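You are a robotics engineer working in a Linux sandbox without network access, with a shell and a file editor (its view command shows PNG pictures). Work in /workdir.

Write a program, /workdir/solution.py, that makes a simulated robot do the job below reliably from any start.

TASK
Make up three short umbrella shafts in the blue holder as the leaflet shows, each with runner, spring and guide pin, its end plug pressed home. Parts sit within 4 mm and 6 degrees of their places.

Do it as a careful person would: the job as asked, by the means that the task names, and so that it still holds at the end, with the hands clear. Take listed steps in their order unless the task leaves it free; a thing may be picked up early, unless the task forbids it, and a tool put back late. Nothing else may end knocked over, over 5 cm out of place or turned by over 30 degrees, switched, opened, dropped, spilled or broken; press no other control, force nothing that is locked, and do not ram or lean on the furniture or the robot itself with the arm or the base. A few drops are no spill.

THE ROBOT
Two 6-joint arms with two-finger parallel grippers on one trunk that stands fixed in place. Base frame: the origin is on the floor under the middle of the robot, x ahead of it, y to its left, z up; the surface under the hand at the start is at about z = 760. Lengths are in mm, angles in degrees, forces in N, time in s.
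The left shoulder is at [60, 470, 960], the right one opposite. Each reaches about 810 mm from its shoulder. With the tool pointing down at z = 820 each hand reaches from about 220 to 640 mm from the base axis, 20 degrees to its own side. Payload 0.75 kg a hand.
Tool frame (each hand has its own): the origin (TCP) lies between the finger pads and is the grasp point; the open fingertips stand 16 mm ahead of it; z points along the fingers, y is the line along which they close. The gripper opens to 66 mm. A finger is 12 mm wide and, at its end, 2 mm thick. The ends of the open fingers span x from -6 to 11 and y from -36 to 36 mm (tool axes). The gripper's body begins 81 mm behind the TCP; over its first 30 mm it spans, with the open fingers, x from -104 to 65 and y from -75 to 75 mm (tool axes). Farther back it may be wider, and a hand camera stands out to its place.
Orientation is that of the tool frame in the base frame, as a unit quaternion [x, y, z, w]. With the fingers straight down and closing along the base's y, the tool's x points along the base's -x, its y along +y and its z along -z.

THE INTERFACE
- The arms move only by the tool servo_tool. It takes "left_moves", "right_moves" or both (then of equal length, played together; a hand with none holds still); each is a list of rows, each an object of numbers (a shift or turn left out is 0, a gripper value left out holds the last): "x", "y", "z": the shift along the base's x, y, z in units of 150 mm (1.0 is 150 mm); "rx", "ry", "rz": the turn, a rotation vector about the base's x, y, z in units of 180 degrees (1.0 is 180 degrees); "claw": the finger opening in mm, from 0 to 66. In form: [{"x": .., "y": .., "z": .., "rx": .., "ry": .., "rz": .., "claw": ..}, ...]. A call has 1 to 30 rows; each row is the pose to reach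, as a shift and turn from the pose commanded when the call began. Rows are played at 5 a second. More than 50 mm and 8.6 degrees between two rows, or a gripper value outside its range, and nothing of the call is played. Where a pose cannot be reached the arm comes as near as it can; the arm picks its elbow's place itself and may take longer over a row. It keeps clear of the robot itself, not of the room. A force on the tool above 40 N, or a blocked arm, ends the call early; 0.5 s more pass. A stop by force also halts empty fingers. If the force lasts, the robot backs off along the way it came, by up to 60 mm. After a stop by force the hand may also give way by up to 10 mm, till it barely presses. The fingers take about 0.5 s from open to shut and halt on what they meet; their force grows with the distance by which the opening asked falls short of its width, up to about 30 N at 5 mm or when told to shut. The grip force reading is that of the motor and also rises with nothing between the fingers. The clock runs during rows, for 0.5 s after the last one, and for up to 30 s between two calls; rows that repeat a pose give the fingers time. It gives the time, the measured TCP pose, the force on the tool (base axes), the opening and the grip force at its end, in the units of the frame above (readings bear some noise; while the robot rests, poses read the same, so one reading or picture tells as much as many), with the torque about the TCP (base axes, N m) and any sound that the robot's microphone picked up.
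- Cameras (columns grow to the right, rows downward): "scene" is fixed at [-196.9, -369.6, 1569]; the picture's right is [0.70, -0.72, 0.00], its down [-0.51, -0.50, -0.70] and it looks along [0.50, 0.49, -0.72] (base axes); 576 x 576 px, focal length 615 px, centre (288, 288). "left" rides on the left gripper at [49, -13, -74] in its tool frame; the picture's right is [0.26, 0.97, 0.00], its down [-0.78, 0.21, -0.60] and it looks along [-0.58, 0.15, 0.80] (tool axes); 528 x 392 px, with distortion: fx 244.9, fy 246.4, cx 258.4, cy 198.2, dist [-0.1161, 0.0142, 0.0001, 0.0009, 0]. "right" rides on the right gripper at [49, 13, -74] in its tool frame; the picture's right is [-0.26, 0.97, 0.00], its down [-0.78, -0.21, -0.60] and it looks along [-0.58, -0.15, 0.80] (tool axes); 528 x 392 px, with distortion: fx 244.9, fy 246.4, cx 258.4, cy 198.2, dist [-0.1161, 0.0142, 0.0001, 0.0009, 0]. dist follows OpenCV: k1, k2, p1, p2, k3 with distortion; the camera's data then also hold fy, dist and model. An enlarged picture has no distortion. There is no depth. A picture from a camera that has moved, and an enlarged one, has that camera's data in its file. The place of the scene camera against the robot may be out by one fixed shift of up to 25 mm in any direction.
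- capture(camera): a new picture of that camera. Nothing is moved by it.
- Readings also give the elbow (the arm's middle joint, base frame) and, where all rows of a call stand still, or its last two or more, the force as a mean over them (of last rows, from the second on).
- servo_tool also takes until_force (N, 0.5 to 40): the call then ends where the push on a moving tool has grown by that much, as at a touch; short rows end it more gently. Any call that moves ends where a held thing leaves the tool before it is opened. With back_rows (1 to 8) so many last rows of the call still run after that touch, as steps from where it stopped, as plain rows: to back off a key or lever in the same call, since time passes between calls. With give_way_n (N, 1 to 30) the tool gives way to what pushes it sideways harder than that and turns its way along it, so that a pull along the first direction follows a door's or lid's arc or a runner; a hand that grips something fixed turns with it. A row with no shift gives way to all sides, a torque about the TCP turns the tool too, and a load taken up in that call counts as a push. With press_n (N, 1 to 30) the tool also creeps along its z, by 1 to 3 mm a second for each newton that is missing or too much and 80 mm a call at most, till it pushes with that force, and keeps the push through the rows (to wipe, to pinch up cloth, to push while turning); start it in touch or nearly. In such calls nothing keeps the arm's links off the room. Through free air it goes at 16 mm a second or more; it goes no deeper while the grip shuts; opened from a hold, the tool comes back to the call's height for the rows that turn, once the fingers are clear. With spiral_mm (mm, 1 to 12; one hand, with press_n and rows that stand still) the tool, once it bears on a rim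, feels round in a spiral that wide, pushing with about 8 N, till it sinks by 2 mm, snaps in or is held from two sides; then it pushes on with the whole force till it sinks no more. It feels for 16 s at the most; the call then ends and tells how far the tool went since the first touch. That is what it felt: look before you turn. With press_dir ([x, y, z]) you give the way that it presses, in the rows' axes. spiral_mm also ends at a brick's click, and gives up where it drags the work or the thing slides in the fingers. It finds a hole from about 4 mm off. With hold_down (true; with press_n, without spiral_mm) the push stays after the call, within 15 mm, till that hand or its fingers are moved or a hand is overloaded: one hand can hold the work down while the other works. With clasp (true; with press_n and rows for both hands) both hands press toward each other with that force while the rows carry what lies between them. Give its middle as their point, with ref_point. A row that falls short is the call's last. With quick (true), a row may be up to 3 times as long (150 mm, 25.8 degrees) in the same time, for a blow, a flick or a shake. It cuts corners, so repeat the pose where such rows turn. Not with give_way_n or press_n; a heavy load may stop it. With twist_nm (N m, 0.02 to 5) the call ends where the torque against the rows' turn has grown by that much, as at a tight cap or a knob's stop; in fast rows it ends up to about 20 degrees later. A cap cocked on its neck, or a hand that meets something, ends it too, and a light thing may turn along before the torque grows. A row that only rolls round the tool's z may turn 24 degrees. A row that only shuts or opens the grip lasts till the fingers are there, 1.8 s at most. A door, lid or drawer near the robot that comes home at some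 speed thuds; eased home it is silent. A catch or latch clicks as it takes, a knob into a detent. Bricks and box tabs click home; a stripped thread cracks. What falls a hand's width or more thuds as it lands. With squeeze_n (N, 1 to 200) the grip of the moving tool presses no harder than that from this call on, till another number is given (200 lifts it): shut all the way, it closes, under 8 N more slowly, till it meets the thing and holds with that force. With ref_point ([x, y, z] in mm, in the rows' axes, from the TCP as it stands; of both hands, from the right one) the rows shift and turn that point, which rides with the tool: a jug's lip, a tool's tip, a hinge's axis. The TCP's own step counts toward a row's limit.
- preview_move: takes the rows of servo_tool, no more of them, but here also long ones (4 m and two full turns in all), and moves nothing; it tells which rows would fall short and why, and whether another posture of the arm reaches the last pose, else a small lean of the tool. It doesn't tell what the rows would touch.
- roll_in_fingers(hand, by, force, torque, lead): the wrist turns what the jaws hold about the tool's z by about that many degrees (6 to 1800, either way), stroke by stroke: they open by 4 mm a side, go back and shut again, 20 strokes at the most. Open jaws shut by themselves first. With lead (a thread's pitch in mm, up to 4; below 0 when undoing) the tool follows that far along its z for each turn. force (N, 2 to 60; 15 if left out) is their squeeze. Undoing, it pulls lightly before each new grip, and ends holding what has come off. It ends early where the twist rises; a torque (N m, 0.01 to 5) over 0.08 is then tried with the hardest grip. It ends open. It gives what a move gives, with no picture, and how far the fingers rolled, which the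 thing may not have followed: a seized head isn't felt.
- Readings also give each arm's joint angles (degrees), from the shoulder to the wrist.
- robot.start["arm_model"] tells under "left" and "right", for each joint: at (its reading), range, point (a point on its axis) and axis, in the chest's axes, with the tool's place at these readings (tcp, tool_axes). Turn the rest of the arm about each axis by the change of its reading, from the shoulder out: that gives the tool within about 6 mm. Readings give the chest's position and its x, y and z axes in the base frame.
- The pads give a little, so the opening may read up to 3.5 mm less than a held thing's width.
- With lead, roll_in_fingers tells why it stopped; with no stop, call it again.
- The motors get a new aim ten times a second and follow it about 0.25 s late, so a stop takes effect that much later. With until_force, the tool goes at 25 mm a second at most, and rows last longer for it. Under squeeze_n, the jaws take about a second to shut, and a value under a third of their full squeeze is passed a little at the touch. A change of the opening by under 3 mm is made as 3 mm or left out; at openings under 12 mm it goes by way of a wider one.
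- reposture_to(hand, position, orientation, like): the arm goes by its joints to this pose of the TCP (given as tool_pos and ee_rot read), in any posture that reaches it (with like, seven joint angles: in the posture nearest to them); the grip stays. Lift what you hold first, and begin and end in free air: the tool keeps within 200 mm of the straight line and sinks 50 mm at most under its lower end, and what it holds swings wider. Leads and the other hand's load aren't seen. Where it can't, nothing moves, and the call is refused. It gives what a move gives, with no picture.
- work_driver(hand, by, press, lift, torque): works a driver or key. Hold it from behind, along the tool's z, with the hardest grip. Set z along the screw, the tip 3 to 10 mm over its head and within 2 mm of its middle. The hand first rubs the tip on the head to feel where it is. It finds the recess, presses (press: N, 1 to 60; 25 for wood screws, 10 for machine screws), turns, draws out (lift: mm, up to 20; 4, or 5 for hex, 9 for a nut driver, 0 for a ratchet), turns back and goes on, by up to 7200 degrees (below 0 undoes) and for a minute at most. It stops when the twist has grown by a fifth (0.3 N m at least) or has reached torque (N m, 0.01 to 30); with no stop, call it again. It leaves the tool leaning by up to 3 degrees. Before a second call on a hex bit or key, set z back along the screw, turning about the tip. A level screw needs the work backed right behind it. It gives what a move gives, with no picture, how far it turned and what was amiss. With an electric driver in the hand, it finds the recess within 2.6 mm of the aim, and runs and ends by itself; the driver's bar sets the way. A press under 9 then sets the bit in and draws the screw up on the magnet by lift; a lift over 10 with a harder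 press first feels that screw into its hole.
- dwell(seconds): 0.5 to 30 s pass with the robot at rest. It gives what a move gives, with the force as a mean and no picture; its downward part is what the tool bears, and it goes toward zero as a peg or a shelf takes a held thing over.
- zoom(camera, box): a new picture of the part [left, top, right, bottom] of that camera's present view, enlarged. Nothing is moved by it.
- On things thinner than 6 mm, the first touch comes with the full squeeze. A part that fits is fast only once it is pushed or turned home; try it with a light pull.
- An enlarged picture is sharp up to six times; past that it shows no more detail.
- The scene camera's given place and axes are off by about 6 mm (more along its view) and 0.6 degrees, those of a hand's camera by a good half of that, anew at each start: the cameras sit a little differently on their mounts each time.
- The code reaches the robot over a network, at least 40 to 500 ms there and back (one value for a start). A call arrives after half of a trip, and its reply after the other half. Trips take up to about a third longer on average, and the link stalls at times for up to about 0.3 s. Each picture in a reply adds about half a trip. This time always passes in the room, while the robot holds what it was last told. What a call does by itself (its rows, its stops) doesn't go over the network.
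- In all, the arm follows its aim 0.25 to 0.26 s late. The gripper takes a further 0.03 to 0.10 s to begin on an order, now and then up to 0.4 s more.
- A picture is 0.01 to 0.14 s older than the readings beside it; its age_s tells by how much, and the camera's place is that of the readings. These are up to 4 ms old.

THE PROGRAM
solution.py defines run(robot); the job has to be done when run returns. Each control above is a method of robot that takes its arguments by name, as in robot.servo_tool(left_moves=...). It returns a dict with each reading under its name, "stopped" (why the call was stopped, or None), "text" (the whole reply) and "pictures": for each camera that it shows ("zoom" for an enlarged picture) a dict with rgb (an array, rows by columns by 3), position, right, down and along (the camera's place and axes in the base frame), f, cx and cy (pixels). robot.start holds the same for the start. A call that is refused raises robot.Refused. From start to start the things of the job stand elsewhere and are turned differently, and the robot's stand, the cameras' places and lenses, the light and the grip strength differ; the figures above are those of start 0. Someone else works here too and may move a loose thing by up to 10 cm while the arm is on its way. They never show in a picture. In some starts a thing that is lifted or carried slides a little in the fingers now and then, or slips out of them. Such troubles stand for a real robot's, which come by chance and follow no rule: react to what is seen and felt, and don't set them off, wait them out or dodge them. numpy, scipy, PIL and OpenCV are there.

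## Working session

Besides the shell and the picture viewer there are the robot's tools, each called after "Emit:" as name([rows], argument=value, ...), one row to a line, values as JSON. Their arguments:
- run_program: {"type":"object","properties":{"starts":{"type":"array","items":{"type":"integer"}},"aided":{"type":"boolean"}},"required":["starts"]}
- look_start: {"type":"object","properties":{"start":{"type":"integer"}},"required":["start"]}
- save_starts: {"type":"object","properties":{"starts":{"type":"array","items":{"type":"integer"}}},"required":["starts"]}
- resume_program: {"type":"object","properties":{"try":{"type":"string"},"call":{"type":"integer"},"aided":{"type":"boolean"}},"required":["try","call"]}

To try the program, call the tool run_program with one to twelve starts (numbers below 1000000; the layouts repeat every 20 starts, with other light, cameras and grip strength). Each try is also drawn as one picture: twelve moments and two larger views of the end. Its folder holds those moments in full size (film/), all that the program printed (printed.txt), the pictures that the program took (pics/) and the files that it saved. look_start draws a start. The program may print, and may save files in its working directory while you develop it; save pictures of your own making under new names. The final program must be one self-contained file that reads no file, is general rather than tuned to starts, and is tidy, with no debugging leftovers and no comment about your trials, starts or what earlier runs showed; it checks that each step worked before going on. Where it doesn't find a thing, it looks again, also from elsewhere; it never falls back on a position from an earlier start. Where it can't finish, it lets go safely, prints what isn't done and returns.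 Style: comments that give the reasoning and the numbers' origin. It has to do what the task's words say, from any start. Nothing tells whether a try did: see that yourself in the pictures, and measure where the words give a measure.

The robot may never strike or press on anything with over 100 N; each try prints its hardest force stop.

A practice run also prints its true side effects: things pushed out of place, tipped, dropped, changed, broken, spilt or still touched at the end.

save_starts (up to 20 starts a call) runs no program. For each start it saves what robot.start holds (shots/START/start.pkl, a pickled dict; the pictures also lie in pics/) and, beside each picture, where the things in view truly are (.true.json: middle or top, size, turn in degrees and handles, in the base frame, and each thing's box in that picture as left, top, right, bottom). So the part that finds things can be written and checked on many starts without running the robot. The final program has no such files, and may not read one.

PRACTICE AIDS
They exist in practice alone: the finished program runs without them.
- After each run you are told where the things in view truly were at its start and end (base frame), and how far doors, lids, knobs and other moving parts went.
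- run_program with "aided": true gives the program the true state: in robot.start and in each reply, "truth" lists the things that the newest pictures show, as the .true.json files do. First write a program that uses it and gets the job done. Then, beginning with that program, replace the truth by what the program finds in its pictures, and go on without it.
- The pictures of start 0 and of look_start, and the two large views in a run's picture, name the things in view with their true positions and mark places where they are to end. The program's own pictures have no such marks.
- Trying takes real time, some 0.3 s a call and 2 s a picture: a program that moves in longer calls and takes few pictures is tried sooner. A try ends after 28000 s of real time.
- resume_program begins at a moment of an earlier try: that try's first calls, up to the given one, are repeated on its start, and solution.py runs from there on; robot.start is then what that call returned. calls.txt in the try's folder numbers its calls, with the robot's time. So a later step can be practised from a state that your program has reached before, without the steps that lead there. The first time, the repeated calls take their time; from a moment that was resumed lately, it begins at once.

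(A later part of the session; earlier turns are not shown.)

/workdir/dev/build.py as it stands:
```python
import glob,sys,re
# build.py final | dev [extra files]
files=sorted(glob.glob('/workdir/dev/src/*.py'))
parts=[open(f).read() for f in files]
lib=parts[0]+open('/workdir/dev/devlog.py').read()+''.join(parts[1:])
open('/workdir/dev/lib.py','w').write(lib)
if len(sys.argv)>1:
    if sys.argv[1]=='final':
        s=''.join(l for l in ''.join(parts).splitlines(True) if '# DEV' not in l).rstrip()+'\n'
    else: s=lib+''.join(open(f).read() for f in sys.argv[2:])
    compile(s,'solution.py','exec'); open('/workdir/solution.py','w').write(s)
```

```bash
cd /workdir/dev; cat src/20_arm.py src/40_plan.py
```

```text
# -------------------------------------------------------------------- arms
# Joints: waist, shoulder, elbow, forearm roll, wrist pitch, hand spin. Lengths
# and the upper arm's crank are those of robot.start["arm_model"].
UPPER_ARM, FOREARM, HAND, CRANK = 305.85, 300.0, 199.7, 11.227 * DEG
# Inside the true ranges, and away from a straight elbow (11 degrees) and a
# straight wrist (0), near which servo_tool cannot follow rows accurately.
JOINT_LOW = np.array([-120, -60, 44, -150, 22, -168]) * DEG
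JOINT_HIGH = np.array([120, 64, 150, 150, 120, 168]) * DEG
JOINT_LEEWAY = 6 * DEG    # by which these limits may be passed at need
JOINT_LEVER = np.array([600, 600, 450, 150, 200, 70])   # mm of hand travel per radian
SHAKE = np.radians([0.12, 0.12, 0.18, 0.2, 0.15, 0.22])    # scatter of a repeated move


def weight_torques(q):
    """Rough torque (N m) that the arm's own weight puts on each joint."""
    fore, roll, pitch = q[..., 1] + q[..., 2], q[..., 3], q[..., 4]
    s, c = np.sin(fore), np.cos(fore)
    elbow = 3.7 * s + 0.7 * (c * np.cos(roll) * np.sin(pitch) + s * np.cos(pitch))
    return np.stack([0 * s, 5.85 * np.sin(q[..., 1] + CRANK) + elbow, elbow,
                     -0.7 * s * np.sin(roll) * np.sin(pitch),
                     0.7 * (s * np.cos(roll) * np.cos(pitch) + c * np.sin(pitch)), 0 * s], -1)


class Chain:
    """Kinematics of one arm, from joint readings, with the errors of a real one."""
    # Expected size of each error: shoulder's place, lean of the stand, joint
    # zeros, bending per N m, link lengths, camera's seat on the hand.
    SPREAD = np.r_[[60, 60, 6], [0.1 * DEG] * 2, np.array([3, 0.7, 0.7, 3, 3, 3]) * DEG,
                   np.array([1e-3, 0.05, 0.1, 0.4, 0.4, 1e-3]) * DEG, [0.7] * 2,
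                   [3] * 3, [0.4 * DEG] * 3]

    def __init__(self, shoulder, errors=np.zeros(len(SPREAD))):
        self.errors = errors
        self.base = pose(rot(np.r_[errors[3:5], 0]), shoulder + errors[:3])
        self.zero, self.bend = errors[5:11], errors[11:17]
        self.upper, self.fore = UPPER_ARM + errors[17], FOREARM + errors[18]
        self.seat = errors[19:]

    def links(self, q):
        """Poses of the forearm (at the wrist's centre) and of the tool."""
        q = q + self.zero + self.bend * weight_torques(q)
        waist = self.base[:3, :3] @ turn(2, q[..., 0])
        elbow = self.base[:3, 3] + (waist @ turn(1, q[..., 1] + CRANK))[..., 2] * self.upper
        fore = waist @ turn(1, q[..., 1] + q[..., 2]) @ turn(2, q[..., 3])
        wrist = elbow + fore[..., 2] * self.fore
        R = fore @ turn(1, q[..., 4]) @ turn(2, q[..., 5])
        return pose(fore, wrist), pose(R, wrist + R[..., 2] * HAND)

    def tool(self, q):
        return self.links(q)[1]

    def joints(self, T):
        """Readings at which the tool is at T, elbow up and wrist bent forward."""
        T = inv(self.base) @ T
        w = T[..., :3, 3] - T[..., :3, 2] * HAND
        d, u, f = norm(w), self.upper, self.fore
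        waist, slope = np.arctan2(w[..., 1], w[..., 0]), np.arccos(w[..., 2] / d)
        shoulder = slope - np.arccos(np.clip((u * u + d * d - f * f) / (2 * u * d), -1, 1)) - CRANK
        fore = slope + np.arccos(np.clip((f * f + d * d - u * u) / (2 * f * d), -1, 1))
        M = np.swapaxes(turn(2, waist) @ turn(1, fore), -1, -2) @ T[..., :3, :3]
        q = np.stack([waist, shoulder, fore - shoulder, np.arctan2(M[..., 1, 2], M[..., 0, 2]),
                      np.arccos(np.clip(M[..., 2, 2], -1, 1)),
                      np.arctan2(M[..., 2, 1], -M[..., 2, 0])], -1) - self.zero
        return q - self.bend * weight_torques(q - self.bend * weight_torques(q))


def joint_room(q):
    """How far (radians) the nearest joint is from its limit; below 0 is out of reach."""
    return np.minimum(q - JOINT_LOW, JOINT_HIGH - q).min(-1)


def travel(a, b):
    """Roughly how far the hand goes between two postures."""
    return norm((b - a) * JOINT_LEVER)


class Arm:
    """One arm: its readings, its calibration and moves that allow for its friction.

    A joint stays put until its command has crossed a dead band, and then trails it
    by half that band plus its sag. A Kalman filter learns this lag from every move.
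    Any move also shakes all joints by about 1 mm at the hand, so the command of a
    joint that is to stay put is kept in the middle of its band.
    """
    # The lag's terms: the commanded pose's unknown offset (shift, turn), then for each joint its
    # sag per N m, its half band, the band's growth per N m, and a rest that varies with posture.
    LAG = np.r_[np.zeros(6), np.radians([[0, -0.14, -0.14, -0.5, -0.5, 0], [0.17, 0.28, 0.2, 0.2, 0.15, 0.2],
                                         [0, 0.07, 0.07, 0.2, 0.2, 0], [0] * 6]).ravel()]
    LAG_SPREAD = np.r_[[4] * 3, [0.6 * DEG] * 3,
                       np.radians([[0, 0.02, 0.03, 0.2, 0.2, 0], [0.04, 0.12, 0.1, 0.03, 0.04, 0.03],
                                   [0, 0.02, 0.02, 0.08, 0.08, 0], [0.05] * 6]).ravel()]

    def __init__(self, robot, side):
        self.robot, self.side, self.other = robot, side, None
        self.sign = 1 if side == "right" else -1    # the left arm's axial joints count the other way
        start = robot.start
        shoulder = np.array([60.0, -470 * self.sign, 960])
        self.nominal = Chain(shoulder)
        self.read(start)
        self.mount = inv(self.nominal.tool(self.q)) @ camera_pose(start["pictures"][side])
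        self.lens = start["pictures"][side]
        # Until the holder is seen, the bench frame is put in the middle of both arms' reach.
        self.shoulder = shoulder - [430, 0, 760]
        self.chain = Chain(self.shoulder)
        self.sightings = []
        self.lag, self.lag_cover = self.LAG.copy(), np.diag(self.LAG_SPREAD ** 2)
        self.lose_command()
        self.claw, self.heard = 66.0, ""
        self.held = self.hold = self.picked = None    # the part in the fingers, its pose in the tool frame, its grasp

    def read(self, reply):
        """Joint angles come rounded to 0.1 degree (1 mm at the hand); the tool's pose refines them."""
        a = np.radians(reply[self.side + "_joint angles"])
        q = np.delete(a, 2) * [self.sign, 1, 1, self.sign, 1, self.sign]
        T = pose(Rotation.from_quat(reply[self.side + "_ee_rot"]).as_matrix(), reply[self.side + "_tool_pos"])
        here = self.nominal.tool(q)
        noise = np.r_[[0.05] * 3, [0.035 * DEG] * 3]
        J = (gap(self.nominal.tool(q + 1e-5 * np.eye(6)), here) / 1e-5 / noise).T
        self.q = q + np.linalg.solve(J.T @ J + np.eye(6) / (0.03 * DEG) ** 2, J.T @ (gap(T, here) / noise))
        self.opening = reply[self.side + "_opening"]
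        self.force = np.array(reply[self.side + "_force"])

    @property
    def T(self):
        return self.chain.tool(self.q)

    @property
    def camera(self):
        """The camera's pose in the tool frame."""
        return nudged(self.mount, self.chain.seat)

    def calibrate(self):
        """Fits the chain's errors to all sightings of the holder."""
        q, seen, weight = (np.array(a) for a in zip(*self.sightings))

        def misfit(x):
            chain = Chain(self.shoulder, x * Chain.SPREAD)
            off = gap(chain.tool(q) @ nudged(self.mount, chain.seat) @ seen, np.eye(4))
            return np.r_[(weight @ off[..., None]).ravel(), x]

        best = least_squares(misfit, self.chain.errors / Chain.SPREAD, loss="soft_l1", f_scale=3)
        self.chain = Chain(self.shoulder, best.x * Chain.SPREAD)
        self.knowledge = best.jac.T @ best.jac
        return norm(best.fun[:6 * len(q)].reshape(-1, 6))

    def lose_command(self):
        """At the start and after a stop, the commanded pose is only known to lie near the read one."""
        self.lag[:6] = self.lag_cover[:6] = self.lag_cover[:, :6] = 0
        self.lag_cover[:6, :6] = np.diag(self.LAG_SPREAD[:6] ** 2)
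        self.aim = self.q + self.lag_terms(self.q, np.zeros(6)) @ self.lag

    def lag_terms(self, q, way):
        T, load = self.nominal.tool(q), weight_torques(q)
        per_nudge = np.linalg.inv(gap(self.nominal.tool(q + 1e-5 * np.eye(6)), T).T / 1e-5)
        return np.c_[per_nudge[:, :3], per_nudge[:, 3:] @ T[:3, :3],
                     np.diag(load), np.diag(way), np.diag(way * np.abs(load)), np.eye(6)]

    def yielding(self, q, force):
        """How far beyond q the joints must be sent for the tool to push with this force."""
        lever = (self.chain.tool(q + 1e-5 * np.eye(6)) - self.chain.tool(q))[:, :3, 3] / 1e-5 / 1000
        return -self.lag[6:12] * (lever @ force)

    def learn_lag(self, start, path, aim, way):
        self.lag_cover[-6:, -6:] += np.eye(6) * ((0.005 + min(travel(start, self.q) / 5000, 0.04)) * DEG) ** 2
        last = np.diff(np.vstack([start, path])[-4:], axis=0)
        brisk = travel(0, last).max() > 9    # the arm then comes to rest less predictably
        driven = np.abs(last.sum(0)) > 2 * SHAKE
        H = self.lag_terms(self.q, way)[driven]
        noise = np.diag(SHAKE[driven] * (2 if brisk else 1.2)) ** 2
        gain = self.lag_cover @ H.T @ np.linalg.inv(H @ self.lag_cover @ H.T + noise)
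        self.lag += gain @ ((aim - self.q)[driven] - H @ self.lag)
        self.lag_cover -= gain @ H @ self.lag_cover

    def send(self, rows):
        reply = self.robot.servo_tool(**{self.side + "_moves": [dict(row, claw=self.claw) for row in rows]})
        self.read(reply)
        self.other.read(reply)
        self.heard += str(reply.get("heard", ""))
        self.reply = reply  # DEV
        return reply

    def play(self, rows):
        """False if the robot cut these rows short."""
        reply = self.send(rows)
        if reply["stopped"] or "out of reach" in reply["text"]:
            print('STOP', reply['stopped'], [l for l in reply['text'].splitlines() if 'reach' in l])  # DEV
            self.lose_command()
            self.send([{}] * 4)    # a stop halts the fingers too
            _NC[0] += 1  # DEV
            return False
        return True

    def follow(self, path, claw=None, touching=False):
        """Moves through these joint readings, one row each. False if the robot cut it short."""
        self.claw = self.claw if claw is None else float(claw)
        start, aims = self.q, [self.aim]
        ways = np.sign(np.diff(np.vstack([start, path]), axis=0).round(5))
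        driven = [q + self.lag_terms(q, way) @ self.lag for q, way in zip(path, ways)]
        slack = path[-1] + self.lag_terms(path[-1], np.zeros(6)) @ self.lag
        for aim in driven + [driven[-1]] * 2 + [slack]:    # two rows more to arrive, as the arm follows 0.25 s late
            step = gap(*self.nominal.tool(np.array([aim, aims[-1]])))
            count = int(max(norm(step[:3]) / 46, norm(step[3:]) / (8 * DEG))) + 1    # rows may be 50 mm, 8.6 degrees
            aims.extend(np.linspace(aims[-1], aim, count + 1)[1:])
        self.aim, poses = aims[-1], self.nominal.tool(np.array(aims))
        for first in range(0, len(poses) - 1, 30):
            steps = gap(poses[first + 1:first + 31], poses[first]) / ([150] * 3 + [np.pi] * 3)
            if not self.play([dict(zip(("x", "y", "z", "rx", "ry", "rz"), step)) for step in steps.tolist()]):
                LOGMOVE(self, start, path, steps, self.reply, touching)  # DEV
                return False
            LOGMOVE(self, start, path, steps, self.reply, touching)  # DEV
        if not touching:
            self.learn_lag(start, path, driven[-1], ways[-1])
        return True

    def grip(self, opening):
        """Moves only the fingers, which does not shake the arm. They may start 0.5 s late."""
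        self.claw = float(opening)
        self.play([{}] * 4)
        LOGMOVE(self, self.q, [self.q], None, self.reply, True)  # DEV

    def sweep(self, *postures, claw=None):
        """Goes through these postures on straight lines in joint space, easing in and out."""
        path = []
        for a, b in zip((self.q,) + postures, postures):
            for n in itertools.count(2):
                leg = a + (b - a) * (0.5 - 0.5 * np.cos(np.linspace(0, np.pi, n + 1)))[:, None]
                T = self.nominal.tool(leg)
                step = gap(T[1:], T[:-1])
                # Two thirds of the top speed, at which the arm keeps to its way and stops smoothly.
                if (norm(step[:, :3]).max() < 32 and norm(step[:, 3:]).max() < 6.3 * DEG
                        and np.abs(np.diff(leg, axis=0)).max() < 9 * DEG):
                    break
            path.extend(leg[1:])
        return self.follow(path, claw)

    def line_to(self, T, step):
        off = gap(T, self.T)
        n = int(max(norm(off[:3]) / step, norm(off[3:]) / (3 * DEG))) + 1
        return self.chain.joints(nudged(self.T, off * np.linspace(0, 1, n + 1)[1:, None]))

    def glide(self, T, step=5.0, touching=False):
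        """Moves the tool to T on a straight line, so many mm a row."""
        return self.follow(self.line_to(T, step), touching=touching)

    def best_step(self, T, point, tolerance):
        """How far a point of the tool frame is from where T has it, in tolerances (as in
        nudged), and the joint step that mends this best with the least shaking."""
        carried = pose(np.eye(3), point)
        choices = np.array(list(itertools.product((0.0, 1.0), repeat=6)))[1:]
        off = gap(T @ carried, self.T @ carried) / tolerance
        J = (gap(self.chain.tool(self.q + 1e-5 * np.eye(6)) @ carried, self.T @ carried) / tolerance).T / 1e-5
        used, dear = J * choices[:, None], (0.6 / DEG) ** 2    # a degree of any joint weighs 0.6 tolerances
        steps = np.linalg.solve(used.mT @ used + dear * np.eye(6), (off @ used)[..., None])[..., 0]
        shaking = choices * (0.1 + SHAKE ** 2 * np.sum(J ** 2, 0))
        cost = np.sum((steps @ J.T - off) ** 2 + dear * steps ** 2 + shaking, 1)
        return np.abs(off).max(), steps[cost.argmin()]

    def settle(self, T, point, tolerance, tries=14, touching=True):
        """Nudges single joints until that point is within its tolerances, less choosy as the tries run out."""
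        balked = np.zeros(6)
        for allowed in np.linspace(0.75, 1.4, tries):
            off, step = self.best_step(T, point, tolerance)
            if off < allowed:
                return
            before = self.q
            self.follow([before + step + np.sign(step) * balked * SHAKE / 2], touching=touching)
            balked = np.where(np.abs(self.q - before) > SHAKE / 3, 0, balked + (step != 0))


# ---------------------------------------------------------------- planning
FAR = 40.0         # clearances are not told apart beyond this
BENCH_EDGE = -185  # its front edge
TRAVEL_ROOM = 14   # kept on free moves: the arm strays by up to half of it
NARROW_ROOM = 8.5  # kept where there is no more
ARM_ROOM = 28      # kept between the arms, so that the robot's own guard never bends a move


class Thing:
    """A shape at a pose on the bench."""

    def __init__(self, shape, T):
        self.shape, self.T = shape, T

    def skin(self):
        return apply(self.T, self.shape.skin)

    def at(self, z):
        """The point so far along its axis."""
        return self.T[:3, 3] + z * self.T[:3, 2]

    @property
    def middle(self):
        return self.at(self.shape.length / 2)

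    def away(self, X):
        """Roughly how far these points are outside it."""
        return self.shape.away((X - self.T[:3, 3]) @ self.T[:3, :3])

    def hides(self, X, eye):
        R, p = self.T[:3, :3], self.T[:3, 3]
        return np.any([solid.crossed((X - p) @ R, (eye - p) @ R) for solid in self.shape.solids], 0)


class Cloud:
    """Points to keep clear of, sorted into cells so that the distant ones cost little."""
    CELL = 24

    def __init__(self, points):
        self.points = np.concatenate(points).astype(np.float32)
        cells = np.floor(self.points / self.CELL).astype(int)
        _, first, self.cell = np.unique(cells @ [1, 1000, 1000000], return_index=True, return_inverse=True)
        self.centres = (cells[first] + 0.5) * self.CELL

    def distances(self, solid, T, far=FAR):
        """For each pose T of a solid, its distance from the nearest point."""
        normals = (solid.faces[:, :3] @ T[:, :3, :3].mT).swapaxes(0, 1).astype(np.float32)
        offsets = (solid.faces[:, 3:] - np.sum(normals * T[:, :3, 3], -1)).astype(np.float32)
        rough = (normals @ self.centres.T.astype(np.float32) + offsets[..., None]).max(0)
        near = rough < np.minimum(far, rough.min(1, keepdims=True) + self.CELL) + self.CELL
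        some = np.flatnonzero(near.any(0)[self.cell])
        i, j = np.nonzero(near[:, self.cell[some]])
        nearest = np.full(len(T), far, np.float32)
        local = np.einsum("nk,nkl->ln", self.points[some[j]] - T[i, :3, 3], T[i, :3, :3]).astype(np.float32)
        np.minimum.at(nearest, i, (solid.faces[:, :3] @ local + solid.faces[:, 3:]).max(0))
        return nearest


def lowest(solid, T):
    return apply(T, solid.corners)[..., 2].min(-1)


def along_the_row(sight):
    """The cost of a line of sight that has the shafts one behind the other, black on black."""
    return ramp(np.abs(unit(sight[..., :2])[..., 0]), 0.45, 0.2)


def between(a, b):
    """Postures on the joint-space line from a to b, about 12 mm of hand travel apart."""
    return np.linspace(a, b, int(travel(a, b) / 12) + 2)


class Worker(Arm):
    """An arm that knows what is on the bench and finds its own ways and viewpoints."""

    def __init__(self, robot, side, things):
        super().__init__(robot, side)
        self.things = things
        self.parked = np.radians([[self.sign * waist, -20, 105, 0, 70, 0] for waist in (15, 0, 30)])
        self.intended = []    # postures in whose way the other arm must not stay

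    def bodies(self, q, opening=None):
        """The arm's solids, each with its pose at these readings."""
        forearm, T = self.chain.links(q)
        hand = PALM + fingers(round(self.opening if opening is None else opening))
        return [(FOREARM_BODY, forearm)] + [(solid, T) for solid in hand]

    def skin(self, *postures):
        return Cloud([apply(T, solid.skin(20)) for q in postures for solid, T in self.laden(q)])

    def hides(self, X, eye):
        return np.any([solid.crossed((X - T[:3, 3]) @ T[:3, :3], (eye - T[:3, 3]) @ T[:3, :3])
                       for solid, T in self.bodies(self.q)], 0)

    def obstacles(self, ignored=()):
        return [thing for thing in self.things if thing is not self.held and thing not in ignored]

    def cloud(self, ignored=()):
        return Cloud([thing.skin() for thing in self.obstacles(ignored)])

    def laden(self, q, opening=None):
        """The solids of the arm and of what it holds."""
        load = self.held.shape.solids if self.held else []
        return self.bodies(q, opening) + [(solid, self.chain.tool(q) @ self.hold) for solid in load]

    def room(self, q, things, other, opening=None):
        """For each posture, its clearance from the bench and a cloud of things, and that from the other arm's cloud."""
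        return np.min([[np.minimum(things.distances(solid, T), lowest(solid, T)), other.distances(solid, T)]
                       for solid, T in self.laden(q, opening)], 0).T

    def close_room(self, q, opening, cloud, obstacles, ample):
        """Clearance in close work, where the fingers may come 5 mm nearer to things than the rest of the arm."""
        bodies = self.bodies(q, opening)
        rooms = [np.minimum(cloud.distances(solid, T, ample + more), lowest(solid, T)) - more
                 for (solid, T), more in zip(bodies, [5] * (len(bodies) - 2) + [0, 0])]
        # A fingertip is thin enough to pass between the cloud's points.
        tips = apply(bodies[-1][1], np.vstack([(FINGER[:4] + [0, opening / 2, 0]) * [1, s, 1] for s in (-1, 1)]))
        middle, spread = tips.mean((0, 1)), norm(np.ptp(tips, axis=(0, 1)))
        return np.min(rooms + [t.away(tips).min(1) for t in obstacles if t.away(middle) < spread + ample], 0)

    def room_test(self, goal, opening, room):
        """A test of whether the move between two postures, on the way to the goal, keeps this much room."""
        clouds, ends = (self.cloud(), self.other.skin(self.other.q)), np.array([self.q, goal])
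        at_ends = self.room(ends, *clouds, opening) - 1
        at_ends[1, 1] = ARM_ROOM

        def free(a, b):
            q = between(a, b)
            # Close to a cramped end there cannot be more room than that end has.
            need = np.min(at_ends + 0.1 * travel(q[:, None], ends)[..., None], 1).clip(max=[room, ARM_ROOM])
            return (joint_room(b) > min(joint_room(ends).min(), 0) - DEG
                    and all(np.all(self.room(q[some], *clouds, opening) >= need[some])
                            for some in (slice(1, None, 5), slice(1, None))))    # a quick test first

        return free

    def plain_way(self, goal, free):
        """Postures that lead to the goal, straight or by a simple detour, or None."""
        ends = np.array([self.q, goal])
        if free(*ends):
            return [goal]
        # Both ends raised and drawn back, toward the shoulder or along the fingers; or one posture in between.
        T = self.chain.tool(ends)
        inward = unit((self.chain.base[:3, 3] - T[:, :3, 3]) * [1, 1, 0])
        ways = [self.chain.joints(shifted(T, back + UP * np.maximum(z - T[:, 2, 3:], 0)))
                for z in (60, 120, 180, 240, 300)
                for back in (0, 60 * inward, 120 * inward, -50 * T[:, :3, 2], -110 * T[:, :3, 2])]
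        middle = self.chain.tool(ends[0] + (goal - ends[0]) * RNG.uniform(0.1, 0.9, (80, 6)))
        ways += list(self.chain.joints(shifted(middle, RNG.normal([-40, 0, 70], 70, (80, 3))))[:, None])
        for way in sorted((np.vstack([self.q, way, goal]) for way in ways), key=lambda w: travel(w[1:], w[:-1]).sum()):
            if all(free(a, b) for a, b in zip(way, way[1:])):
                return list(way[1:])
        return None

    def winding_way(self, goal, free):
        """Grows a tree of short, free moves from either end until the two can be joined; None if they cannot."""
        def nearest(tree, q):
            return tree[travel(np.array([branch[-1] for branch in tree]), q).argmin()]

        trees = [[self.q]], [[goal]]    # a branch is its postures from the root on
        for own in (0, 1) * 600:
            lure = trees[own][0][0] + RNG.normal(0, RNG.uniform(20, 200), 6) / JOINT_LEVER
            branch = nearest(trees[own], lure)
            q = branch[-1] + (lure - branch[-1]) * min(50 / travel(lure, branch[-1]), 1)
            if free(branch[-1], q):
                trees[own].append(branch + [q])
                opposite = nearest(trees[1 - own], q)
                if free(q, opposite[-1]):
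                    return (branch + [q] + opposite[::-1])[::-1 if own else 1][1:]
        return None

    def go(self, goals, claw=None):
        """Goes to the first of these postures that it finds a way to; only if it must, by a narrow or winding way."""
        plain = itertools.product([self.plain_way], (TRAVEL_ROOM, NARROW_ROOM), goals[:6])
        for find, room, goal in [*plain, (self.winding_way, NARROW_ROOM, goals[0])]:
            if way := find(goal, self.room_test(goal, claw, room)):
                if room < TRAVEL_ROOM: SAY('  narrow', find.__name__, len(way))  # DEV
                if not self.sweep(*way, claw=claw):
                    raise Trouble(f"the {self.side} arm was stopped on its way")
                return
        raise NoWay(f"no free way for the {self.side} arm")

    def park(self):
        """Draws back to its own side, high and near the shoulder."""
        if travel(self.q, self.parked).min() > 20:
            self.go(self.parked)

    def viewpoints(self, points, distance, elevation=(20, 88), count=4000, share=1.0, subject=()):
        """Reachable postures from which this share of the points is seen, and their eyes."""
        centre = (points.min(0) + points.max(0)) / 2
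        ahead = centre - self.chain.base[:3, 3]
        R = facing(np.arctan2(ahead[1], ahead[0]) + RNG.uniform(-80, 80, count) * DEG,
                   RNG.uniform(elevation[0], elevation[1] + 25, count) * DEG, RNG.normal(0, 35, count) * DEG)
        # The band of the picture that lies above the fingertips.
        sight = unit(vec(RNG.uniform(-0.4, -0.05, count), RNG.uniform(-0.3, 0.3, count), 1))
        local = self.camera[:3, 3] + sight * RNG.uniform(*distance, (count, 1))
        T = pose(R, centre - (R @ local[..., None])[..., 0])
        q, eye = self.chain.joints(T), (T @ self.camera)[:, :3, 3]
        rise = np.degrees(np.arcsin(unit(eye - centre)[:, 2]))
        keep = (joint_room(q) > 2 * DEG) & (rise > elevation[0]) & (rise < elevation[1])
        q, T, eye = q[keep], T[keep], eye[keep]
        u = lens_pixels(self.lens, apply(inv(T @ self.camera), points))
        seen = np.all((u > 12) & (u < np.array(self.lens["rgb"].shape[1::-1]) - 12), -1)
        seen &= ~behind_fingers(apply(inv(T), points), self.camera[:3, 3], self.opening)
        keep = seen.mean(1) >= share
        q, eye, seen = q[keep], eye[keep], seen[keep]
        for thing in self.things + [self.other]:
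            if thing not in subject and thing is not self.held:
                seen &= ~thing.hides(points, eye[:, None])
        keep = seen.mean(1) >= share
        return q[keep], eye[keep]

    def go_best(self, q, cost, room=TRAVEL_ROOM):
        """Goes to the cheapest of these postures that has room."""
        q, clouds = q[np.argsort(cost)], (self.cloud(), self.other.skin(self.other.q, *self.other.intended))
        for first in range(0, len(q), 30):
            batch = q[first:first + 30]
            batch = batch[np.all(self.room(batch, *clouds) > [room, ARM_ROOM], 1)]
            if len(batch):
                return self.go(batch)
        raise NoWay(f"no room for the {self.side} hand's camera")

    def face(self, points, distance, elevation, earlier, subject, shunned=()):
        """Brings the camera before a row of points: square to it, and a quarter turn round it from earlier ones."""
        middle, axis = points.mean(0), unit(points[-1] - points[0])
        for share in (1.0, 0.7, 0.4):
            q, eye = self.viewpoints(points, distance, elevation, 8000, share, subject)
            cost = travel(self.q, q) / 1500 + norm(eye - middle) / 200 + 3 * (unit(eye - middle) @ axis) ** 4
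            cost += along_the_row(eye - middle) * (middle[2] > 100)
            for camera in earlier:
                cost += 4 * (unit(np.cross(eye - middle, axis)) @ unit(np.cross(camera[:3, 3] - middle, axis))) ** 2
            for camera in shunned:
                cost += 2 * ramp(norm(eye - camera[:3, 3]), 70, 20)
            try:
                return self.go_best(q, cost)
            except NoWay:
                distance = (distance[0], distance[1] + 50)
        raise NoWay(f"no room for the {self.side} hand's camera")
```

```bash
cd /workdir/dev; cat off.py | head -120; cat devlog.py; sed -n 800,816p /workdir/runs/027_start61/calls.txt | cut -c1-250
```

```text
import os; os.environ['OMP_NUM_THREADS']=os.environ['OPENBLAS_NUM_THREADS']='1'
import subprocess,sys; subprocess.run([sys.executable,'/workdir/dev/build.py'],check=True)
import lib, pickle, glob, types, time, json
from lib import *
from PIL import Image
lib.LOG=lambda **k:None
np.set_printoptions(precision=2,suppress=True,linewidth=220)
def rundir(r): return glob.glob(f'/workdir/runs/{int(r):03d}_*')[0]
def load(r):
    out=[]
    for n in sorted(glob.glob(rundir(r)+'/log.pkl*')):
      with open(n,'rb') as f:
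        while True:
            try: out.append(pickle.load(f))
            except EOFError: break
    return out
LENS={h:p for h,p in pickle.load(open('/workdir/shots/0/start.pkl','rb'))['pictures'].items()}
def mkview(e):
    v=View.__new__(View); v.arm=types.SimpleNamespace(camera=e['camera'],side=e['side'],lens=LENS[e['side']]); v.q=e['q']; v.opening=e['opening']; v.tool=e['tool']; v.T=e['T']; v.id=e['id']; v.e=e
    p=dict(e['picture']); p['rgb']=cv2.imdecode(np.frombuffer(p['rgb'],np.uint8),1); v.load(p); return v
def views(L): return [e for e in L if e['kind']=='view']
def canvas(v,k=1,gamma=1):
    im=v.picture['rgb']
    if gamma!=1: im=(255*(im/255.)**gamma).astype(np.uint8)
    im=cv2.resize(im,None,fx=k,fy=k,interpolation=cv2.INTER_CUBIC); cv2.putText(im,str(v.id),(4,16),0,.5,(255,255,0),1); return im
def dots(im,v,X,col=(0,255,0),r=0):
    k=im.shape[1]/v.size[0]
    for u in (v.project(np.asarray(X,float))+.5)*k-.5:
        if np.abs(u).max()<5000: cv2.circle(im,tuple(np.round(u).astype(int).tolist()),r,col,-1)
    return im
def outline(im,v,shape,T,col=(0,255,0),r=0):
    X=apply(T,shape.edges(apply(inv(T),[v.T[:3,3]])[0])[0]); return dots(im,v,X[v.shows(X)],col,r)
def mont(ims,n,name='/tmp/a.png'):
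    h=max(i.shape[0] for i in ims);w=max(i.shape[1] for i in ims)
    M=np.zeros((h*((len(ims)+n-1)//n),w*min(n,len(ims)),3),np.uint8)
    for k,i in enumerate(ims):
        if i.ndim==2: i=np.repeat(np.clip(i*255,0,255).astype(np.uint8)[...,None],3,2)
        M[k//n*h:k//n*h+i.shape[0],k%n*w:k%n*w+i.shape[1]]=i
    Image.fromarray(M).save(name)
def rundir(r):
    r=str(r).split('_'); return sorted(glob.glob(f'/workdir/runs/{int(r[0]):03d}_start'+(r[1] if len(r)>1 else '*')))[0]
def tagged(L,*tags):
    V={e['id']:e for e in views(L)}; return [mkview(V[e['view']]) for e in L if e['kind']=='tag' and e['tag'] in tags]
def small(im,k): return cv2.resize(im,None,fx=k,fy=k,interpolation=cv2.INTER_AREA)
def rect(v,T,ax,val,ur,vr,k,step=10,gamma=.6):
    """rectify on plane axis ax=val of frame T; u,v = the remaining axes"""
    o=[i for i in range(3) if i!=ax]
    us=np.arange(ur[0]*k,ur[1]*k,np.sign(ur[1]-ur[0]))/k; vs=np.arange(vr[0]*k,vr[1]*k,np.sign(vr[1]-vr[0]))/k
    X=np.zeros((len(vs),len(us),3)); X[...,ax]=val; X[...,o[0]]=us; X[...,o[1]]=vs[:,None]
    X=X@T[:3,:3].T+T[:3,3]
    im=sample(v.picture['rgb'].astype(np.float32),v.project(X))*v.frames(X)[...,None]; im=(255*(im/255)**gamma).astype(np.uint8).copy()
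    for i,u in enumerate(us):
        if abs(u/step-round(u/step))<1e-6: im[::4,i]=(0,255,255) if u else (255,0,0); cv2.putText(im,'%g'%u,(i-8,12),0,.35,(255,255,0),1)
    for i,u in enumerate(vs):
        if abs(u/step-round(u/step))<1e-6: im[i,::4]=(0,255,255) if u else (255,0,0); cv2.putText(im,'%g'%u,(0,i+3),0,.35,(255,255,0),1)
    return im
SURV=['14_20','14_21','14_22','7_3','14_24','14_25','14_26','14_27','14_28','14_30','14_31','7_12']
def truth(L):
    W=[e for e in L if e['kind']=='frame'][0]['W']; return [(t['name'] if 'name' in t else t,apply(W,[t['centre']])[0]) for t in L[0]['start']['truth']]
def offarms(L,things):
    A=[]
    for side in ('left','right'):
        a=Worker.__new__(Worker); c=[e for e in L if e['kind']=='calib' and e['side']==side][-1]; v=[e for e in views(L) if e['side']==side][-1]
        a.side=side; a.sign=1 if side=='right' else -1; a.chain=Chain(c['shoulder'],c['errors']); a.mount=v['mount']; a.lens=LENS[side]; a.things=things; a.held=a.hold=None; a.opening=66; a.q=np.radians([a.sign*15,-20,105,0,70,0]); A.append(a)
    A[0].other,A[1].other=A[::-1]; return A
SHAPES=[HOLDER,LEAFLET,SHAFT,RUNNER,SPRING,PIN,PLUG,PLUG_BLOCK]+list(RACKS.values())
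def offthings(r): return [Thing([s for s in SHAPES if s.name==n and np.allclose(s.corners,c,atol=1.5)][0],T) for n,c,T in pickle.load(open(f'/tmp/things_{r}.pkl','rb'))]
def restore(e):
    job=Job.__new__(Job); P=[]
    for n,sol,T in e['things']:
        c=[s for s in SHAPES if s.name==n and (n not in('rest','block') or np.allclose(np.ptp(s.solids[0].corners,axis=0),np.ptp(sol[0],axis=0),atol=1))]
        P.append(Thing(c[0] if c else Shape(n,None,[Solid(x) for x in sol],15),T))
    job.things=P[:e['n']]; job.fitted=[{P[i].shape:P[i] for i in f} for f in e['fitted']]; job.arms=[]; job.missed=np.zeros(3)
    for side,d in zip(('left','right'),e['arms']):
        a=Worker.__new__(Worker); a.__dict__.update(d); a.side=side; a.sign=1 if side=='right' else -1; a.chain=Chain(d['shoulder'],d['errors']); a.nominal=Chain(np.array([60.,-470*a.sign,960]))
        a.lens=LENS[side]; a.things=job.things; a.held=None if d['held'] is None else P[d['held']]; a.intended=[]; a.parked=np.radians([[a.sign*w,-20,105,0,70,0] for w in (15,0,30)]); job.arms.append(a)
    job.arms[0].other,job.arms[1].other=job.arms[::-1]; return job
def states(L): return [e for e in L if e['kind']=='state']
# DEV logging
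import pickle as _pk, time as _tm
_LOGF = [None]; _NV = [0]
def LOG(**k):
    if _LOGF[0] is None: _LOGF[0] = open('log.pkl', 'wb')
    if _LOGF[0].tell() > 30e6: _LOGF[0] = open(_LOGF[0].name + '+', 'wb')
    _pk.dump(k, _LOGF[0]); _LOGF[0].flush()
def LOGVIEW(v):
    v.id = _NV[0]; _NV[0] += 1; _NC[0] += 1
    p = dict(v.picture); p['rgb'] = cv2.imencode('.png', p['rgb'])[1].tobytes()
    LOG(kind='view', id=v.id, side=v.arm.side, q=v.q, opening=v.opening, tool=v.tool, T=v.T, picture=p, camera=v.arm.camera,
        other=(v.arm.other.T, v.arm.other.opening, v.arm.other.q), errors=v.arm.chain.errors, mount=v.arm.mount)


def LOGMOVE(a, start, path, steps, reply, touching):
    _NC[0] += 1
    for l in reply['text'].splitlines():
        if any(k in l for k in ('sound', 'hear', 'thud', 'click', 'left the')): print('SOUND', _NC[0], l)
    LOG(kind='move', side=a.side, start=start, path=path, rows=steps, q=a.q, reply=reply, aim=a.aim, lag=a.lag.copy(), touching=touching, T=a.T, want=a.chain.tool(path[-1]), claw=a.claw, hold=a.hold, call=_NC[0])
_NC = [0]


_T0 = _tm.time()
def SAY(*a):
    f = lambda x: np.array2string(np.asarray(x, float), precision=1, suppress_small=True, floatmode='fixed', separator=',').replace(' ', '') if isinstance(x, (np.ndarray, float, np.floating)) else str(x)
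    with open('say.txt', 'a') as o: o.write('%d %ds ' % (_NC[0], _tm.time() - _T0) + ' '.join(map(f, a)) + '\n')
def LOGFRAME(L, R):
    a, b = L.chain.base[:3, 3], R.chain.base[:3, 3]
    Rz = turn(2, np.arctan2(-(a - b)[0], (a - b)[1])); LOG(kind='frame', W=pose(Rz, ((a + b) / 2) * [1, 1, 0] - Rz @ [60, 0, 760]))
def SAVE(job):
    parts = list(job.things) + [p for f in job.fitted for p in f.values() if p not in job.things]
    LOG(kind='state', call=_NC[0], nv=_NV[0], n=len(job.things), things=[(t.shape.name, [s.corners for s in t.shape.solids], t.T) for t in parts],
        fitted=[[parts.index(p) for p in f.values()] for f in job.fitted],
        arms=[dict({k: v for k, v in a.__dict__.items() if k in ('mount', 'shoulder', 'lag', 'lag_cover', 'aim', 'claw', 'hold', 'q', 'opening')}, errors=a.chain.errors,
                   lens={k: v for k, v in a.lens.items() if k != 'rgb'}, held=parts.index(a.held) if a.held else None) for a in job.arms])


def SHARES(fit): return '/'.join('%d' % (100 * h.mean()) if len(h) else '-' for h in fit.hits)
def LOGFIT(what, part, views, fit, others):
    near = [o for o in others if not isinstance(o, Thing) or (o.shape.name != 'keep-out' and o.away(part.middle) < 150)]
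    LOG(kind='fit', what=what, name=part.shape.name, views=[v.id for v in views], cams=[v.T for v in views], before=part.T, T=fit.T, share=fit.share, shares=SHARES(fit), shifts=fit.shifts, info=fit.info,
        others=[[(s.corners, o.T) for s in o.shape.solids] if isinstance(o, Thing) else [(s.corners, T) for s, T in o.bodies(o.q)] for o in near], sides=[getattr(o, 'side', None) for o in near])


800 1913.9 s servo_tool
801 1913.9 s zoom
802 1923.8 s servo_tool
803 1925.3 s servo_tool
804 1926.7 s servo_tool
805 1932.0 s servo_tool
806 1932.0 s zoom
807 1938.5 s servo_tool
808 1938.5 s zoom
809 1945.5 s servo_tool
810 1946.9 s servo_tool
811 1952.3 s servo_tool
812 1952.3 s zoom
813 1958.1 s servo_tool
814 1958.2 s zoom
815 1968.5 s servo_tool
816 1969.5 s servo_tool
```

```bash
cd /workdir/dev; cat src/55_grasp.py; cat src/32_shapes.py src/33_parts.py
```

```text
# ------------------------------------------------------------------ grasps
# A hold is a part's pose in the tool frame. Its slant is the angle by which the
# hand dips while the part is upright, and leans while the part lies flat.
Grip = collections.namedtuple("Grip", "low high width slant depth rests")
# Where along a part the pads go (long parts are taken near their centre of mass), its width there, the best slant,
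# how far below the mouth its lower end belongs, and the tilts in which it may be set down, with their costs.
GRIPS = {SHAFT: Grip(56, 72, 13, 38, 28, {92: 4}), RUNNER: Grip(23.7, 32, 27.8, 50, 102, {0: 0, 84: 1, 180: 5}),
         SPRING: Grip(54, 70, 8.6, 46, 146, {90: 4}), PIN: Grip(45, 52, 9.1, 50, 63, {87: 4}),
         PLUG: Grip(8.7, 20, 18.1, 45, 8.7, {90: 0, 180: 5})}
INNER_PARTS = (SPRING, PIN)    # these vanish in the shaft
STUBBY_PARTS = (RUNNER, PLUG)
# Other stretches of a part (from, to, width) by which it can be taken, just to move it.
MAKESHIFTS = {SHAFT: [(3, 19, 13), (92, 108, 13), (132, 148, 13)], RUNNER: [(0, 7, 22)],
              SPRING: [(2, 18, 8.6), (28, 44, 8.6)], PIN: [(7, 17, 5), (26, 36, 5)], PLUG: [(0, 7, 9.6)]}
PAD = np.array([4.0, 0, 11])    # the middle of the pads' ends, in the tool frame
LIFT = 34.0      # straight up, which draws a pin 14 mm clear of its block
APPROACH = 18.0  # so far above its place, a part is handed over from free to close moves
Plan = collections.namedtuple("Plan", "cost arm part T opening width", defaults=[None] * 5)


def best_of(plans):
    return min(plans, key=lambda plan: plan.cost, default=Plan(np.inf))


def on_pad(X):
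    """How far points of the tool frame are within the pads' outline, which widens from the tip as FINGER has it."""
    x, back = X[..., 0], 16.5 - X[..., 2]
    return np.min([back, 0.92 * (x + 1.8 + 0.43 * back), 0.95 * (8.7 + 0.32 * back - x)], 0)


def holds(grip, slant, point=PAD):
    """Holds with the middle of the part's grip at this point of the tool."""
    R = turn(1, -np.pi / 2 - slant)
    return pose(R, point - R[..., 2] * (grip.low + grip.high) / 2)


def firmness(shape, grip, H):
    """How much (up to 1) of the grip is on the pads in these holds; 0 where they would first meet a wider piece."""
    wider = shape.skin[norm(shape.skin[:, :2]) > grip.width / 2 + 1.5]
    covered = ramp(on_pad(apply(H, vec(0, 0, np.linspace(grip.low, grip.high, 9)))), 0.7, 3.5)
    return covered.mean(-1) * np.all(on_pad(apply(H, wider)) < -2, -1)


def cheapest(legs, cost, opening, obstacles, least, ample, leeway=0.0):
    """The cost and index of the best candidate. Each leg is an arm with the candidates' tool poses and
    the heights it passes above them. Tight joints and less than ample room add to the given costs.
    The joints may go beyond their planning limits by the leeway."""
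    postures = []
    for arm, T, heights in legs:
        q = arm.chain.joints(shifted(T[:, None], vec(0, 0, heights)))
        slack = joint_room(q).min(1)
        # A nearly straight wrist shakes more.
        cost = cost + ramp(slack, 8 * DEG, 0) + 0.5 * ramp(q[..., 4].min(1), 55 * DEG, 20 * DEG)
        cost[(slack + leeway < 1.5 * DEG) | (np.abs(np.diff(q, axis=1)).max((1, 2)) > 1)] = np.inf
        cost[np.min([lowest(solid, T) for solid in PALM + fingers(round(opening))], 0) + min(heights) < least] = np.inf
        postures += [(arm, each) for each in q.swapaxes(0, 1)]
    total, cloud = np.full(len(cost), np.inf), Cloud([thing.skin() for thing in obstacles])
    for batch in np.array_split(np.argsort(cost), len(cost) // 60 + 1):
        batch = batch[cost[batch] < total.min()]
        room = np.full(len(batch), FAR)
        for arm, q in postures:
            if len(batch):
                room = np.minimum(room, arm.close_room(q[batch], opening, cloud, obstacles, ample))
                batch, room = batch[room > least], room[room > least]
        total[batch] = cost[batch] + 2 * ramp(room, ample, least) ** 2
    return total.min(), total.argmin()


def lead_depth(shape, hold):
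    """How far the hand can lead a part down. The fingertips have to stay above the shaft's rim."""
    return apply(inv(hold), FINGER[:4])[:, 2].min() - 3 if shape in INNER_PARTS else GRIPS[shape].depth


def placing(arm, part, hold, mouth, obstacles):
    """The best tool pose that has the part upright, its lower end at the mouth, with room to lead it down."""
    opening, heights = GRIPS[part.shape].width + 14, np.linspace(-lead_depth(part.shape, hold), APPROACH, 5)
    T = pose(turn(2, np.arange(-180, 180, 4) * DEG), mouth) @ inv(hold)
    apart = [t for t in obstacles if t.shape is HOLDER or (t is not part and norm((t.middle - mouth)[:2]) > 8)]
    cost = along_the_row(mouth - (T @ arm.camera)[:, :3, 3])
    # No part sits in the hand just as planned, so planning keeps some room and joint range in reserve.
    least, leeway = (2, JOINT_LEEWAY) if arm.held else (5, 0)
    cost, best = cheapest([(arm, T, heights)], cost, opening, apart, least, 16, leeway)
    return Plan(cost, arm, part, T[best], opening)


def laying(arm, part, hold, taker, obstacles):
    """The best tool pose at which to set the part down on the bench for the taker to get a good hold of it."""
    n, shape, grip = 5000, part.shape, GRIPS[part.shape]
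    obstacles = [thing for thing in obstacles if thing is not part]
    tilt, cost = RNG.choice(list(grip.rests.items()), n).T
    places = RNG.uniform([-145, -150, 0], [-70, 150, 0], (n, 3))    # before the holder, where both arms reach
    P = shape.centred(turn(2, RNG.uniform(-np.pi, np.pi, n)) @ turn(1, tilt * DEG), places)
    P[:, 2, 3] -= np.min([lowest(solid, P) for solid in shape.solids], 0)
    axis = apply(P, vec(0, 0, np.linspace(0, shape.length, int(shape.length / 15) + 2)))
    free = np.min([thing.away(axis) for thing in obstacles] + [axis[..., 0] - BENCH_EDGE], (0, 2)) - grip.width / 2
    cost = np.where(free > 6, cost + 2 * ramp(free, 35, 6), np.inf)
    # The fingertips may stand out beyond a thin part, which then has to be let go just above the bench.
    drop = RNG.choice([0, 0, 3, 6, 10] if arm.held else [0, 0, 3], n)
    T, cost = shifted(P, vec(0, 0, drop)) @ inv(unspun(hold)), cost + drop
    spin = spun(RNG.uniform(-np.pi, np.pi, n) * (tilt % 180 == 0))
    then = P @ spin @ inv(holds(grip, np.where(tilt == 180, -140, 36) * DEG))
    cost, best = cheapest([(arm, T, [2, LIFT]), (taker, then, [6, LIFT])], cost, grip.width + 10, obstacles, 0, 4)
    return Plan(cost, arm, part, T[best], grip.width + 10)


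def unspun(hold):
    """A hold, turned about the part's own axis till it is as holds() has it."""
    z = hold[:3, 2]
    x = unit([0, 0, 1] - z * z[2])
    return pose(np.c_[x, np.cross(z, x), z], hold[:3, 3])


def best_pick(arm, part, T, cost, width, obstacles):
    """The best of these tool poses at which to close on a part so wide; in a tight spot the fingers open less."""
    obstacles, plans = [thing for thing in obstacles if thing is not part], []
    for spare, dear in ((10, 0), (6, 0.6)):
        total, best = cheapest([(arm, T, [0, LIFT / 3, LIFT])], cost + dear, width + spare, obstacles, 0.6, 4)
        plans.append(Plan(total, arm, part, T[best], width + spare, width))
    return best_of(plans)


def grasping(arm, part, grip, slants, then, obstacles):
    """The best grasp with one of these slants (degrees); then(hold) is the cost of what follows."""
    n, slants = 12000, np.radians(slants)
    from_above = np.abs(np.arcsin(np.sin(slants)) - np.arcsin(part.T[2, 2].clip(-1, 1))) < 80 * DEG
    later = np.array([then(hold) if able else np.inf for hold, able in zip(holds(grip, slants), from_above)])
    if np.isinf(later).all():
        return Plan(np.inf)
    which = RNG.choice(np.flatnonzero(np.isfinite(later)), n)
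    H = holds(grip, slants[which], vec(RNG.uniform(-2, 9, n), 0, RNG.uniform(7, 16, n)))
    firm = firmness(part.shape, grip, H)
    # The pads close nearly level, all the more on a shaft, which has flats there.
    about = np.pi * RNG.integers(2, size=n) + RNG.normal(0, 0.35 + 3 * part.T[2, 2] ** 4, n) * RNG.random(n)
    ends = np.array([np.eye(4), end_for_end(SPRING)])[RNG.integers(2 if part.shape is SPRING else 1, size=n)]
    T = part.T @ ends @ spun(about) @ inv(H)
    askew = np.abs(T[:, 2, 1]) * (6 if part.shape is SHAFT else 2)
    cost = np.where(firm > 0.35, later[which] + 3 * (1 - firm) + askew, np.inf)
    return best_pick(arm, part, T, cost, grip.width, obstacles)


def slant_of(hold):
    return np.degrees(np.arctan2(-hold[2, 2], -hold[0, 2]))


def fitting_cost(arm, part, mouth, obstacles, hold):
    return placing(arm, part, hold, mouth, obstacles).cost + ((slant_of(hold) - GRIPS[part.shape].slant) / 20) ** 2


def endwise_grasp(arm, part, way, then):
    """The best grasp with a pad on either end of a stubby part, for one that lies alongside something."""
    hold = part.shape.centred(turn(0, way * np.pi / 2), PAD)
    T = part.T @ spun(np.arange(0, 360, 4) * DEG) @ inv(hold)
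    return best_pick(arm, part, T, then(hold) + 1 + T[:, 2, 2], part.shape.length, arm.things)


def shifting_grasp(arm, part, taker, later):
    """The best grasp with which to lay the part out afresh, given the obstacles that there will be later."""
    def then(hold):
        return laying(arm, part, hold, taker, later).cost

    grip, slants = GRIPS[part.shape], [-147, -140, -110, -80, -50, -20, 0, 20, 40, 55, 70, 85, 110, 160, 180]
    makeshifts = [grasping(arm, part, grip._replace(low=low, high=high, width=width), slants, then, arm.things)
                  for low, high, width in MAKESHIFTS[part.shape]]
    makeshifts += [endwise_grasp(arm, part, way, then) for way in (-1, 1) if part.shape in STUBBY_PARTS]
    makeshift = best_of(makeshifts)
    return best_of([grasping(arm, part, grip, slants, then, arm.things), makeshift._replace(cost=makeshift.cost + 2)])


def direct_grasp(arm, part, mouth, obstacles):
    """The best grasp with which this arm can also lead the part into the mouth."""
    return grasping(arm, part, GRIPS[part.shape], [15, 22, 28, 34, 40, 46, 54, 62, 70, 78],
                    functools.partial(fitting_cost, arm, part, mouth, obstacles), obstacles)


# ------------------------------------------------------------------ shapes
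# A shape's edges(eye) gives the edge points that an eye in its frame sees, with
# their tangents, their outward directions and the colour on their inner side.

def ring(centre, radius, colour, spacing=2.0):
    a = np.linspace(0, 2 * np.pi, max(10, int(2 * np.pi * radius / spacing)), endpoint=False)
    out = vec(np.cos(a), np.sin(a), 0)
    return centre + radius * out, np.cross(UP, out), out, np.full(len(a), colour)


def stroke(a, b, outward, colour, spacing=2.0):
    n = max(2, int(norm(b - a) / spacing))
    X = a + (b - a) * (np.arange(n)[:, None] + 0.5) / n
    return X, np.tile(unit(b - a), (n, 1)), np.tile(outward, (n, 1)), np.full(n, colour)


def through_cylinder(X, eye, radius, low, high):
    """Which sight lines from X to the eye cross a cylinder round the z axis."""
    d = eye - X + 1e-9
    a, b = np.sum(d[..., :2] ** 2, -1), np.sum(X[..., :2] * d[..., :2], -1)
    root = np.sqrt(np.maximum(b * b - a * (np.sum(X[..., :2] ** 2, -1) - radius ** 2), 0))
    z0, z1 = (low - X[..., 2]) / d[..., 2], (high - X[..., 2]) / d[..., 2]
    return (np.maximum(np.maximum((-b - root) / a, np.minimum(z0, z1)), 0)
            < np.minimum(np.minimum((root - b) / a, np.maximum(z0, z1)), 1))


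class Shape:
    """A union of convex solids of one colour, known by its outline."""

    def __init__(self, name, colour, solids, spacing=4.0):
        self.name, self.colour, self.solids, self.spacing = name, colour, solids, spacing
        self.skin = np.concatenate([solid.skin(spacing) for solid in solids])
        self.radius, _, self.length = self.skin.max(0)
        self.corners = vec(*grid(*zip(self.skin.min(0), self.skin.max(0))))

    def centred(self, R, middle):
        """The pose with these axes that has the shape's middle at this point."""
        return pose(R, middle - R[..., 2] * self.length / 2)

    def away(self, X):
        return np.min([solid.heights(X).max(-1) for solid in self.solids], 0)

    def edges(self, eye):
        X, tangent, outward = (np.concatenate(a) for a in zip(*(solid.outline(eye, self.spacing / 4)
                                                                for solid in self.solids)))
        # Only where the shape stands against something else is there contrast to rely on.
        beyond = eye + 3 * (X + 0.6 * outward - eye)
        free = ~np.any([solid.crossed(beyond, eye) for solid in self.solids], 0)
        return X[free], tangent[free], outward[free], np.full(free.sum(), self.colour)


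SOCKETS = vec(0, [-70, 0, 70], 0)
PLATE_TOP, SOCKET_TOP = 8.0, 36.0


class Holder(Shape):
    """The blue holder: a bevelled 52 x 210 x 8 plate, four screws and three steel sockets."""
    marks = np.vstack([vec(*grid([-27, 27], np.linspace(-106, 106, 5), [4])), SOCKETS + SOCKET_TOP * UP])

    def edges(self, eye):
        low = [ring(vec(x, y, 8.35), 3.94, DARK) for x in (-18, 18) for y in (-97, 97)]
        for s in (-1, 1):    # the plate's outline is its foot on the near sides, its top on the far ones
            x, z = (25.75, 0.8) if s * eye[0] > 26 else (25.95, 7.2)
            low.append(stroke(vec(s * x, -102, z), vec(s * x, 102, z), vec(s, 0, 0), BLUE, 4))
            y, z = (104.95, 0.8) if s * eye[1] > 105 else (105.1, 7.2)
            low.append(stroke(vec(-23, s * y, z), vec(23, s * y, z), vec(0, s, 0), BLUE, 3))
        low = [np.concatenate(a) for a in zip(*low)]
        seen = ~np.any([through_cylinder(low[0] - s, eye - s, 15, 0, SOCKET_TOP) for s in SOCKETS], 0)
        rims = [ring(s + 35.62 * UP, 13.91, PALE) for s in SOCKETS]
        bores = [ring(s + 34.22 * UP, 7.17, DARK) for s in SOCKETS]
        return [np.concatenate(a) for a in zip([a[seen] for a in low], *rims, *bores)]


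HOLDER = Holder("holder", BLUE, [box([-26, 26], [-105, 105], [0, PLATE_TOP])]
                + [Solid(lathe((14, PLATE_TOP), (14, SOCKET_TOP)).corners + s) for s in SOCKETS])


class TubeEnd(Shape):
    """The top of a standing, eight-sided shaft. It may be seen against black things, and
    mirrors the bench, so it is known by its bore, its rim and all its creases instead."""

    def edges(self, eye):
        strokes = []
        for a, b in zip(circle(1, 8), np.roll(circle(1, 8), 1, 0)):
            strokes += [stroke(r * a + self.length * UP, r * b + self.length * UP, unit(a + b), colour, spacing)
                        for r, colour, spacing in ((5.41, HOLE, 0.35), (7.0, ANY, 0.7))]
            if unit(eye[:2]) @ a[:2] > -0.3:
                strokes.append(stroke(7 * a + (self.length - 32) * UP, 7 * a + self.length * UP, a, ANY, 1.2))
        return [np.concatenate(a) for a in zip(*strokes)]


# The parts, measured in enlarged pictures; z runs from the end that goes down.
SHAFT = Shape("shaft", BLACK, [lathe((5.9, 0), (7.0, 1.5), (7.0, 150), sides=8),
                               lathe((8.5, 34), (10.45, 37), (10.45, 48))])
SHAFT_TOP = TubeEnd("shaft", ANY, SHAFT.solids)
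RUNNER = Shape("runner", BLACK, [lathe((11, 0), (11, 6), (10.1, 9)), lathe((10.1, 9), (10.1, 20.3)),
                                 lathe((10.1, 20.3), (13.9, 23.7), (13.9, 32))])
SPRING = Shape("spring", BLACK, [lathe((4.3, 0), (4.3, 128))])
COIL_PITCH = 3.45
PIN = Shape("guide pin", PALE, [lathe((1, 0), (2.52, 6), (2.52, 45)), lathe((4.53, 45), (4.53, 52))])
PLUG = Shape("end plug", PALE, [lathe((4.1, 0), (4.78, 1.9), (4.78, 8.7)), lathe((9.05, 8.7), (9.05, 20), (7.25, 22))])

# The leaflet's stand, from its near foot corner: a board leaning back by 30 degrees.
LEAFLET = Shape("leaflet", PALE, [prism([0, 0, 155, 175], [0, 440], [0, 4, 272, 0])], 14)


def rest(rail):
    """A wooden rest for three parts lying along y, with rails at y = +-rail."""
    return Shape("rest", None, [box([-52, 52], [-rail - 12, rail + 12], [0, 4])]
                 + [box([-52, 52], [y - 4, y + 4], [4, 22]) for y in (-rail, rail)])


RACKS = {SHAFT: rest(62), SPRING: rest(45), PIN: Shape("block", None, [box([-65, 65], [-17, 17], [0, 24])])}
PLUG_BLOCK = Shape("block", None, [box([-65, 65], [-17, 17], [0, 16])])
```

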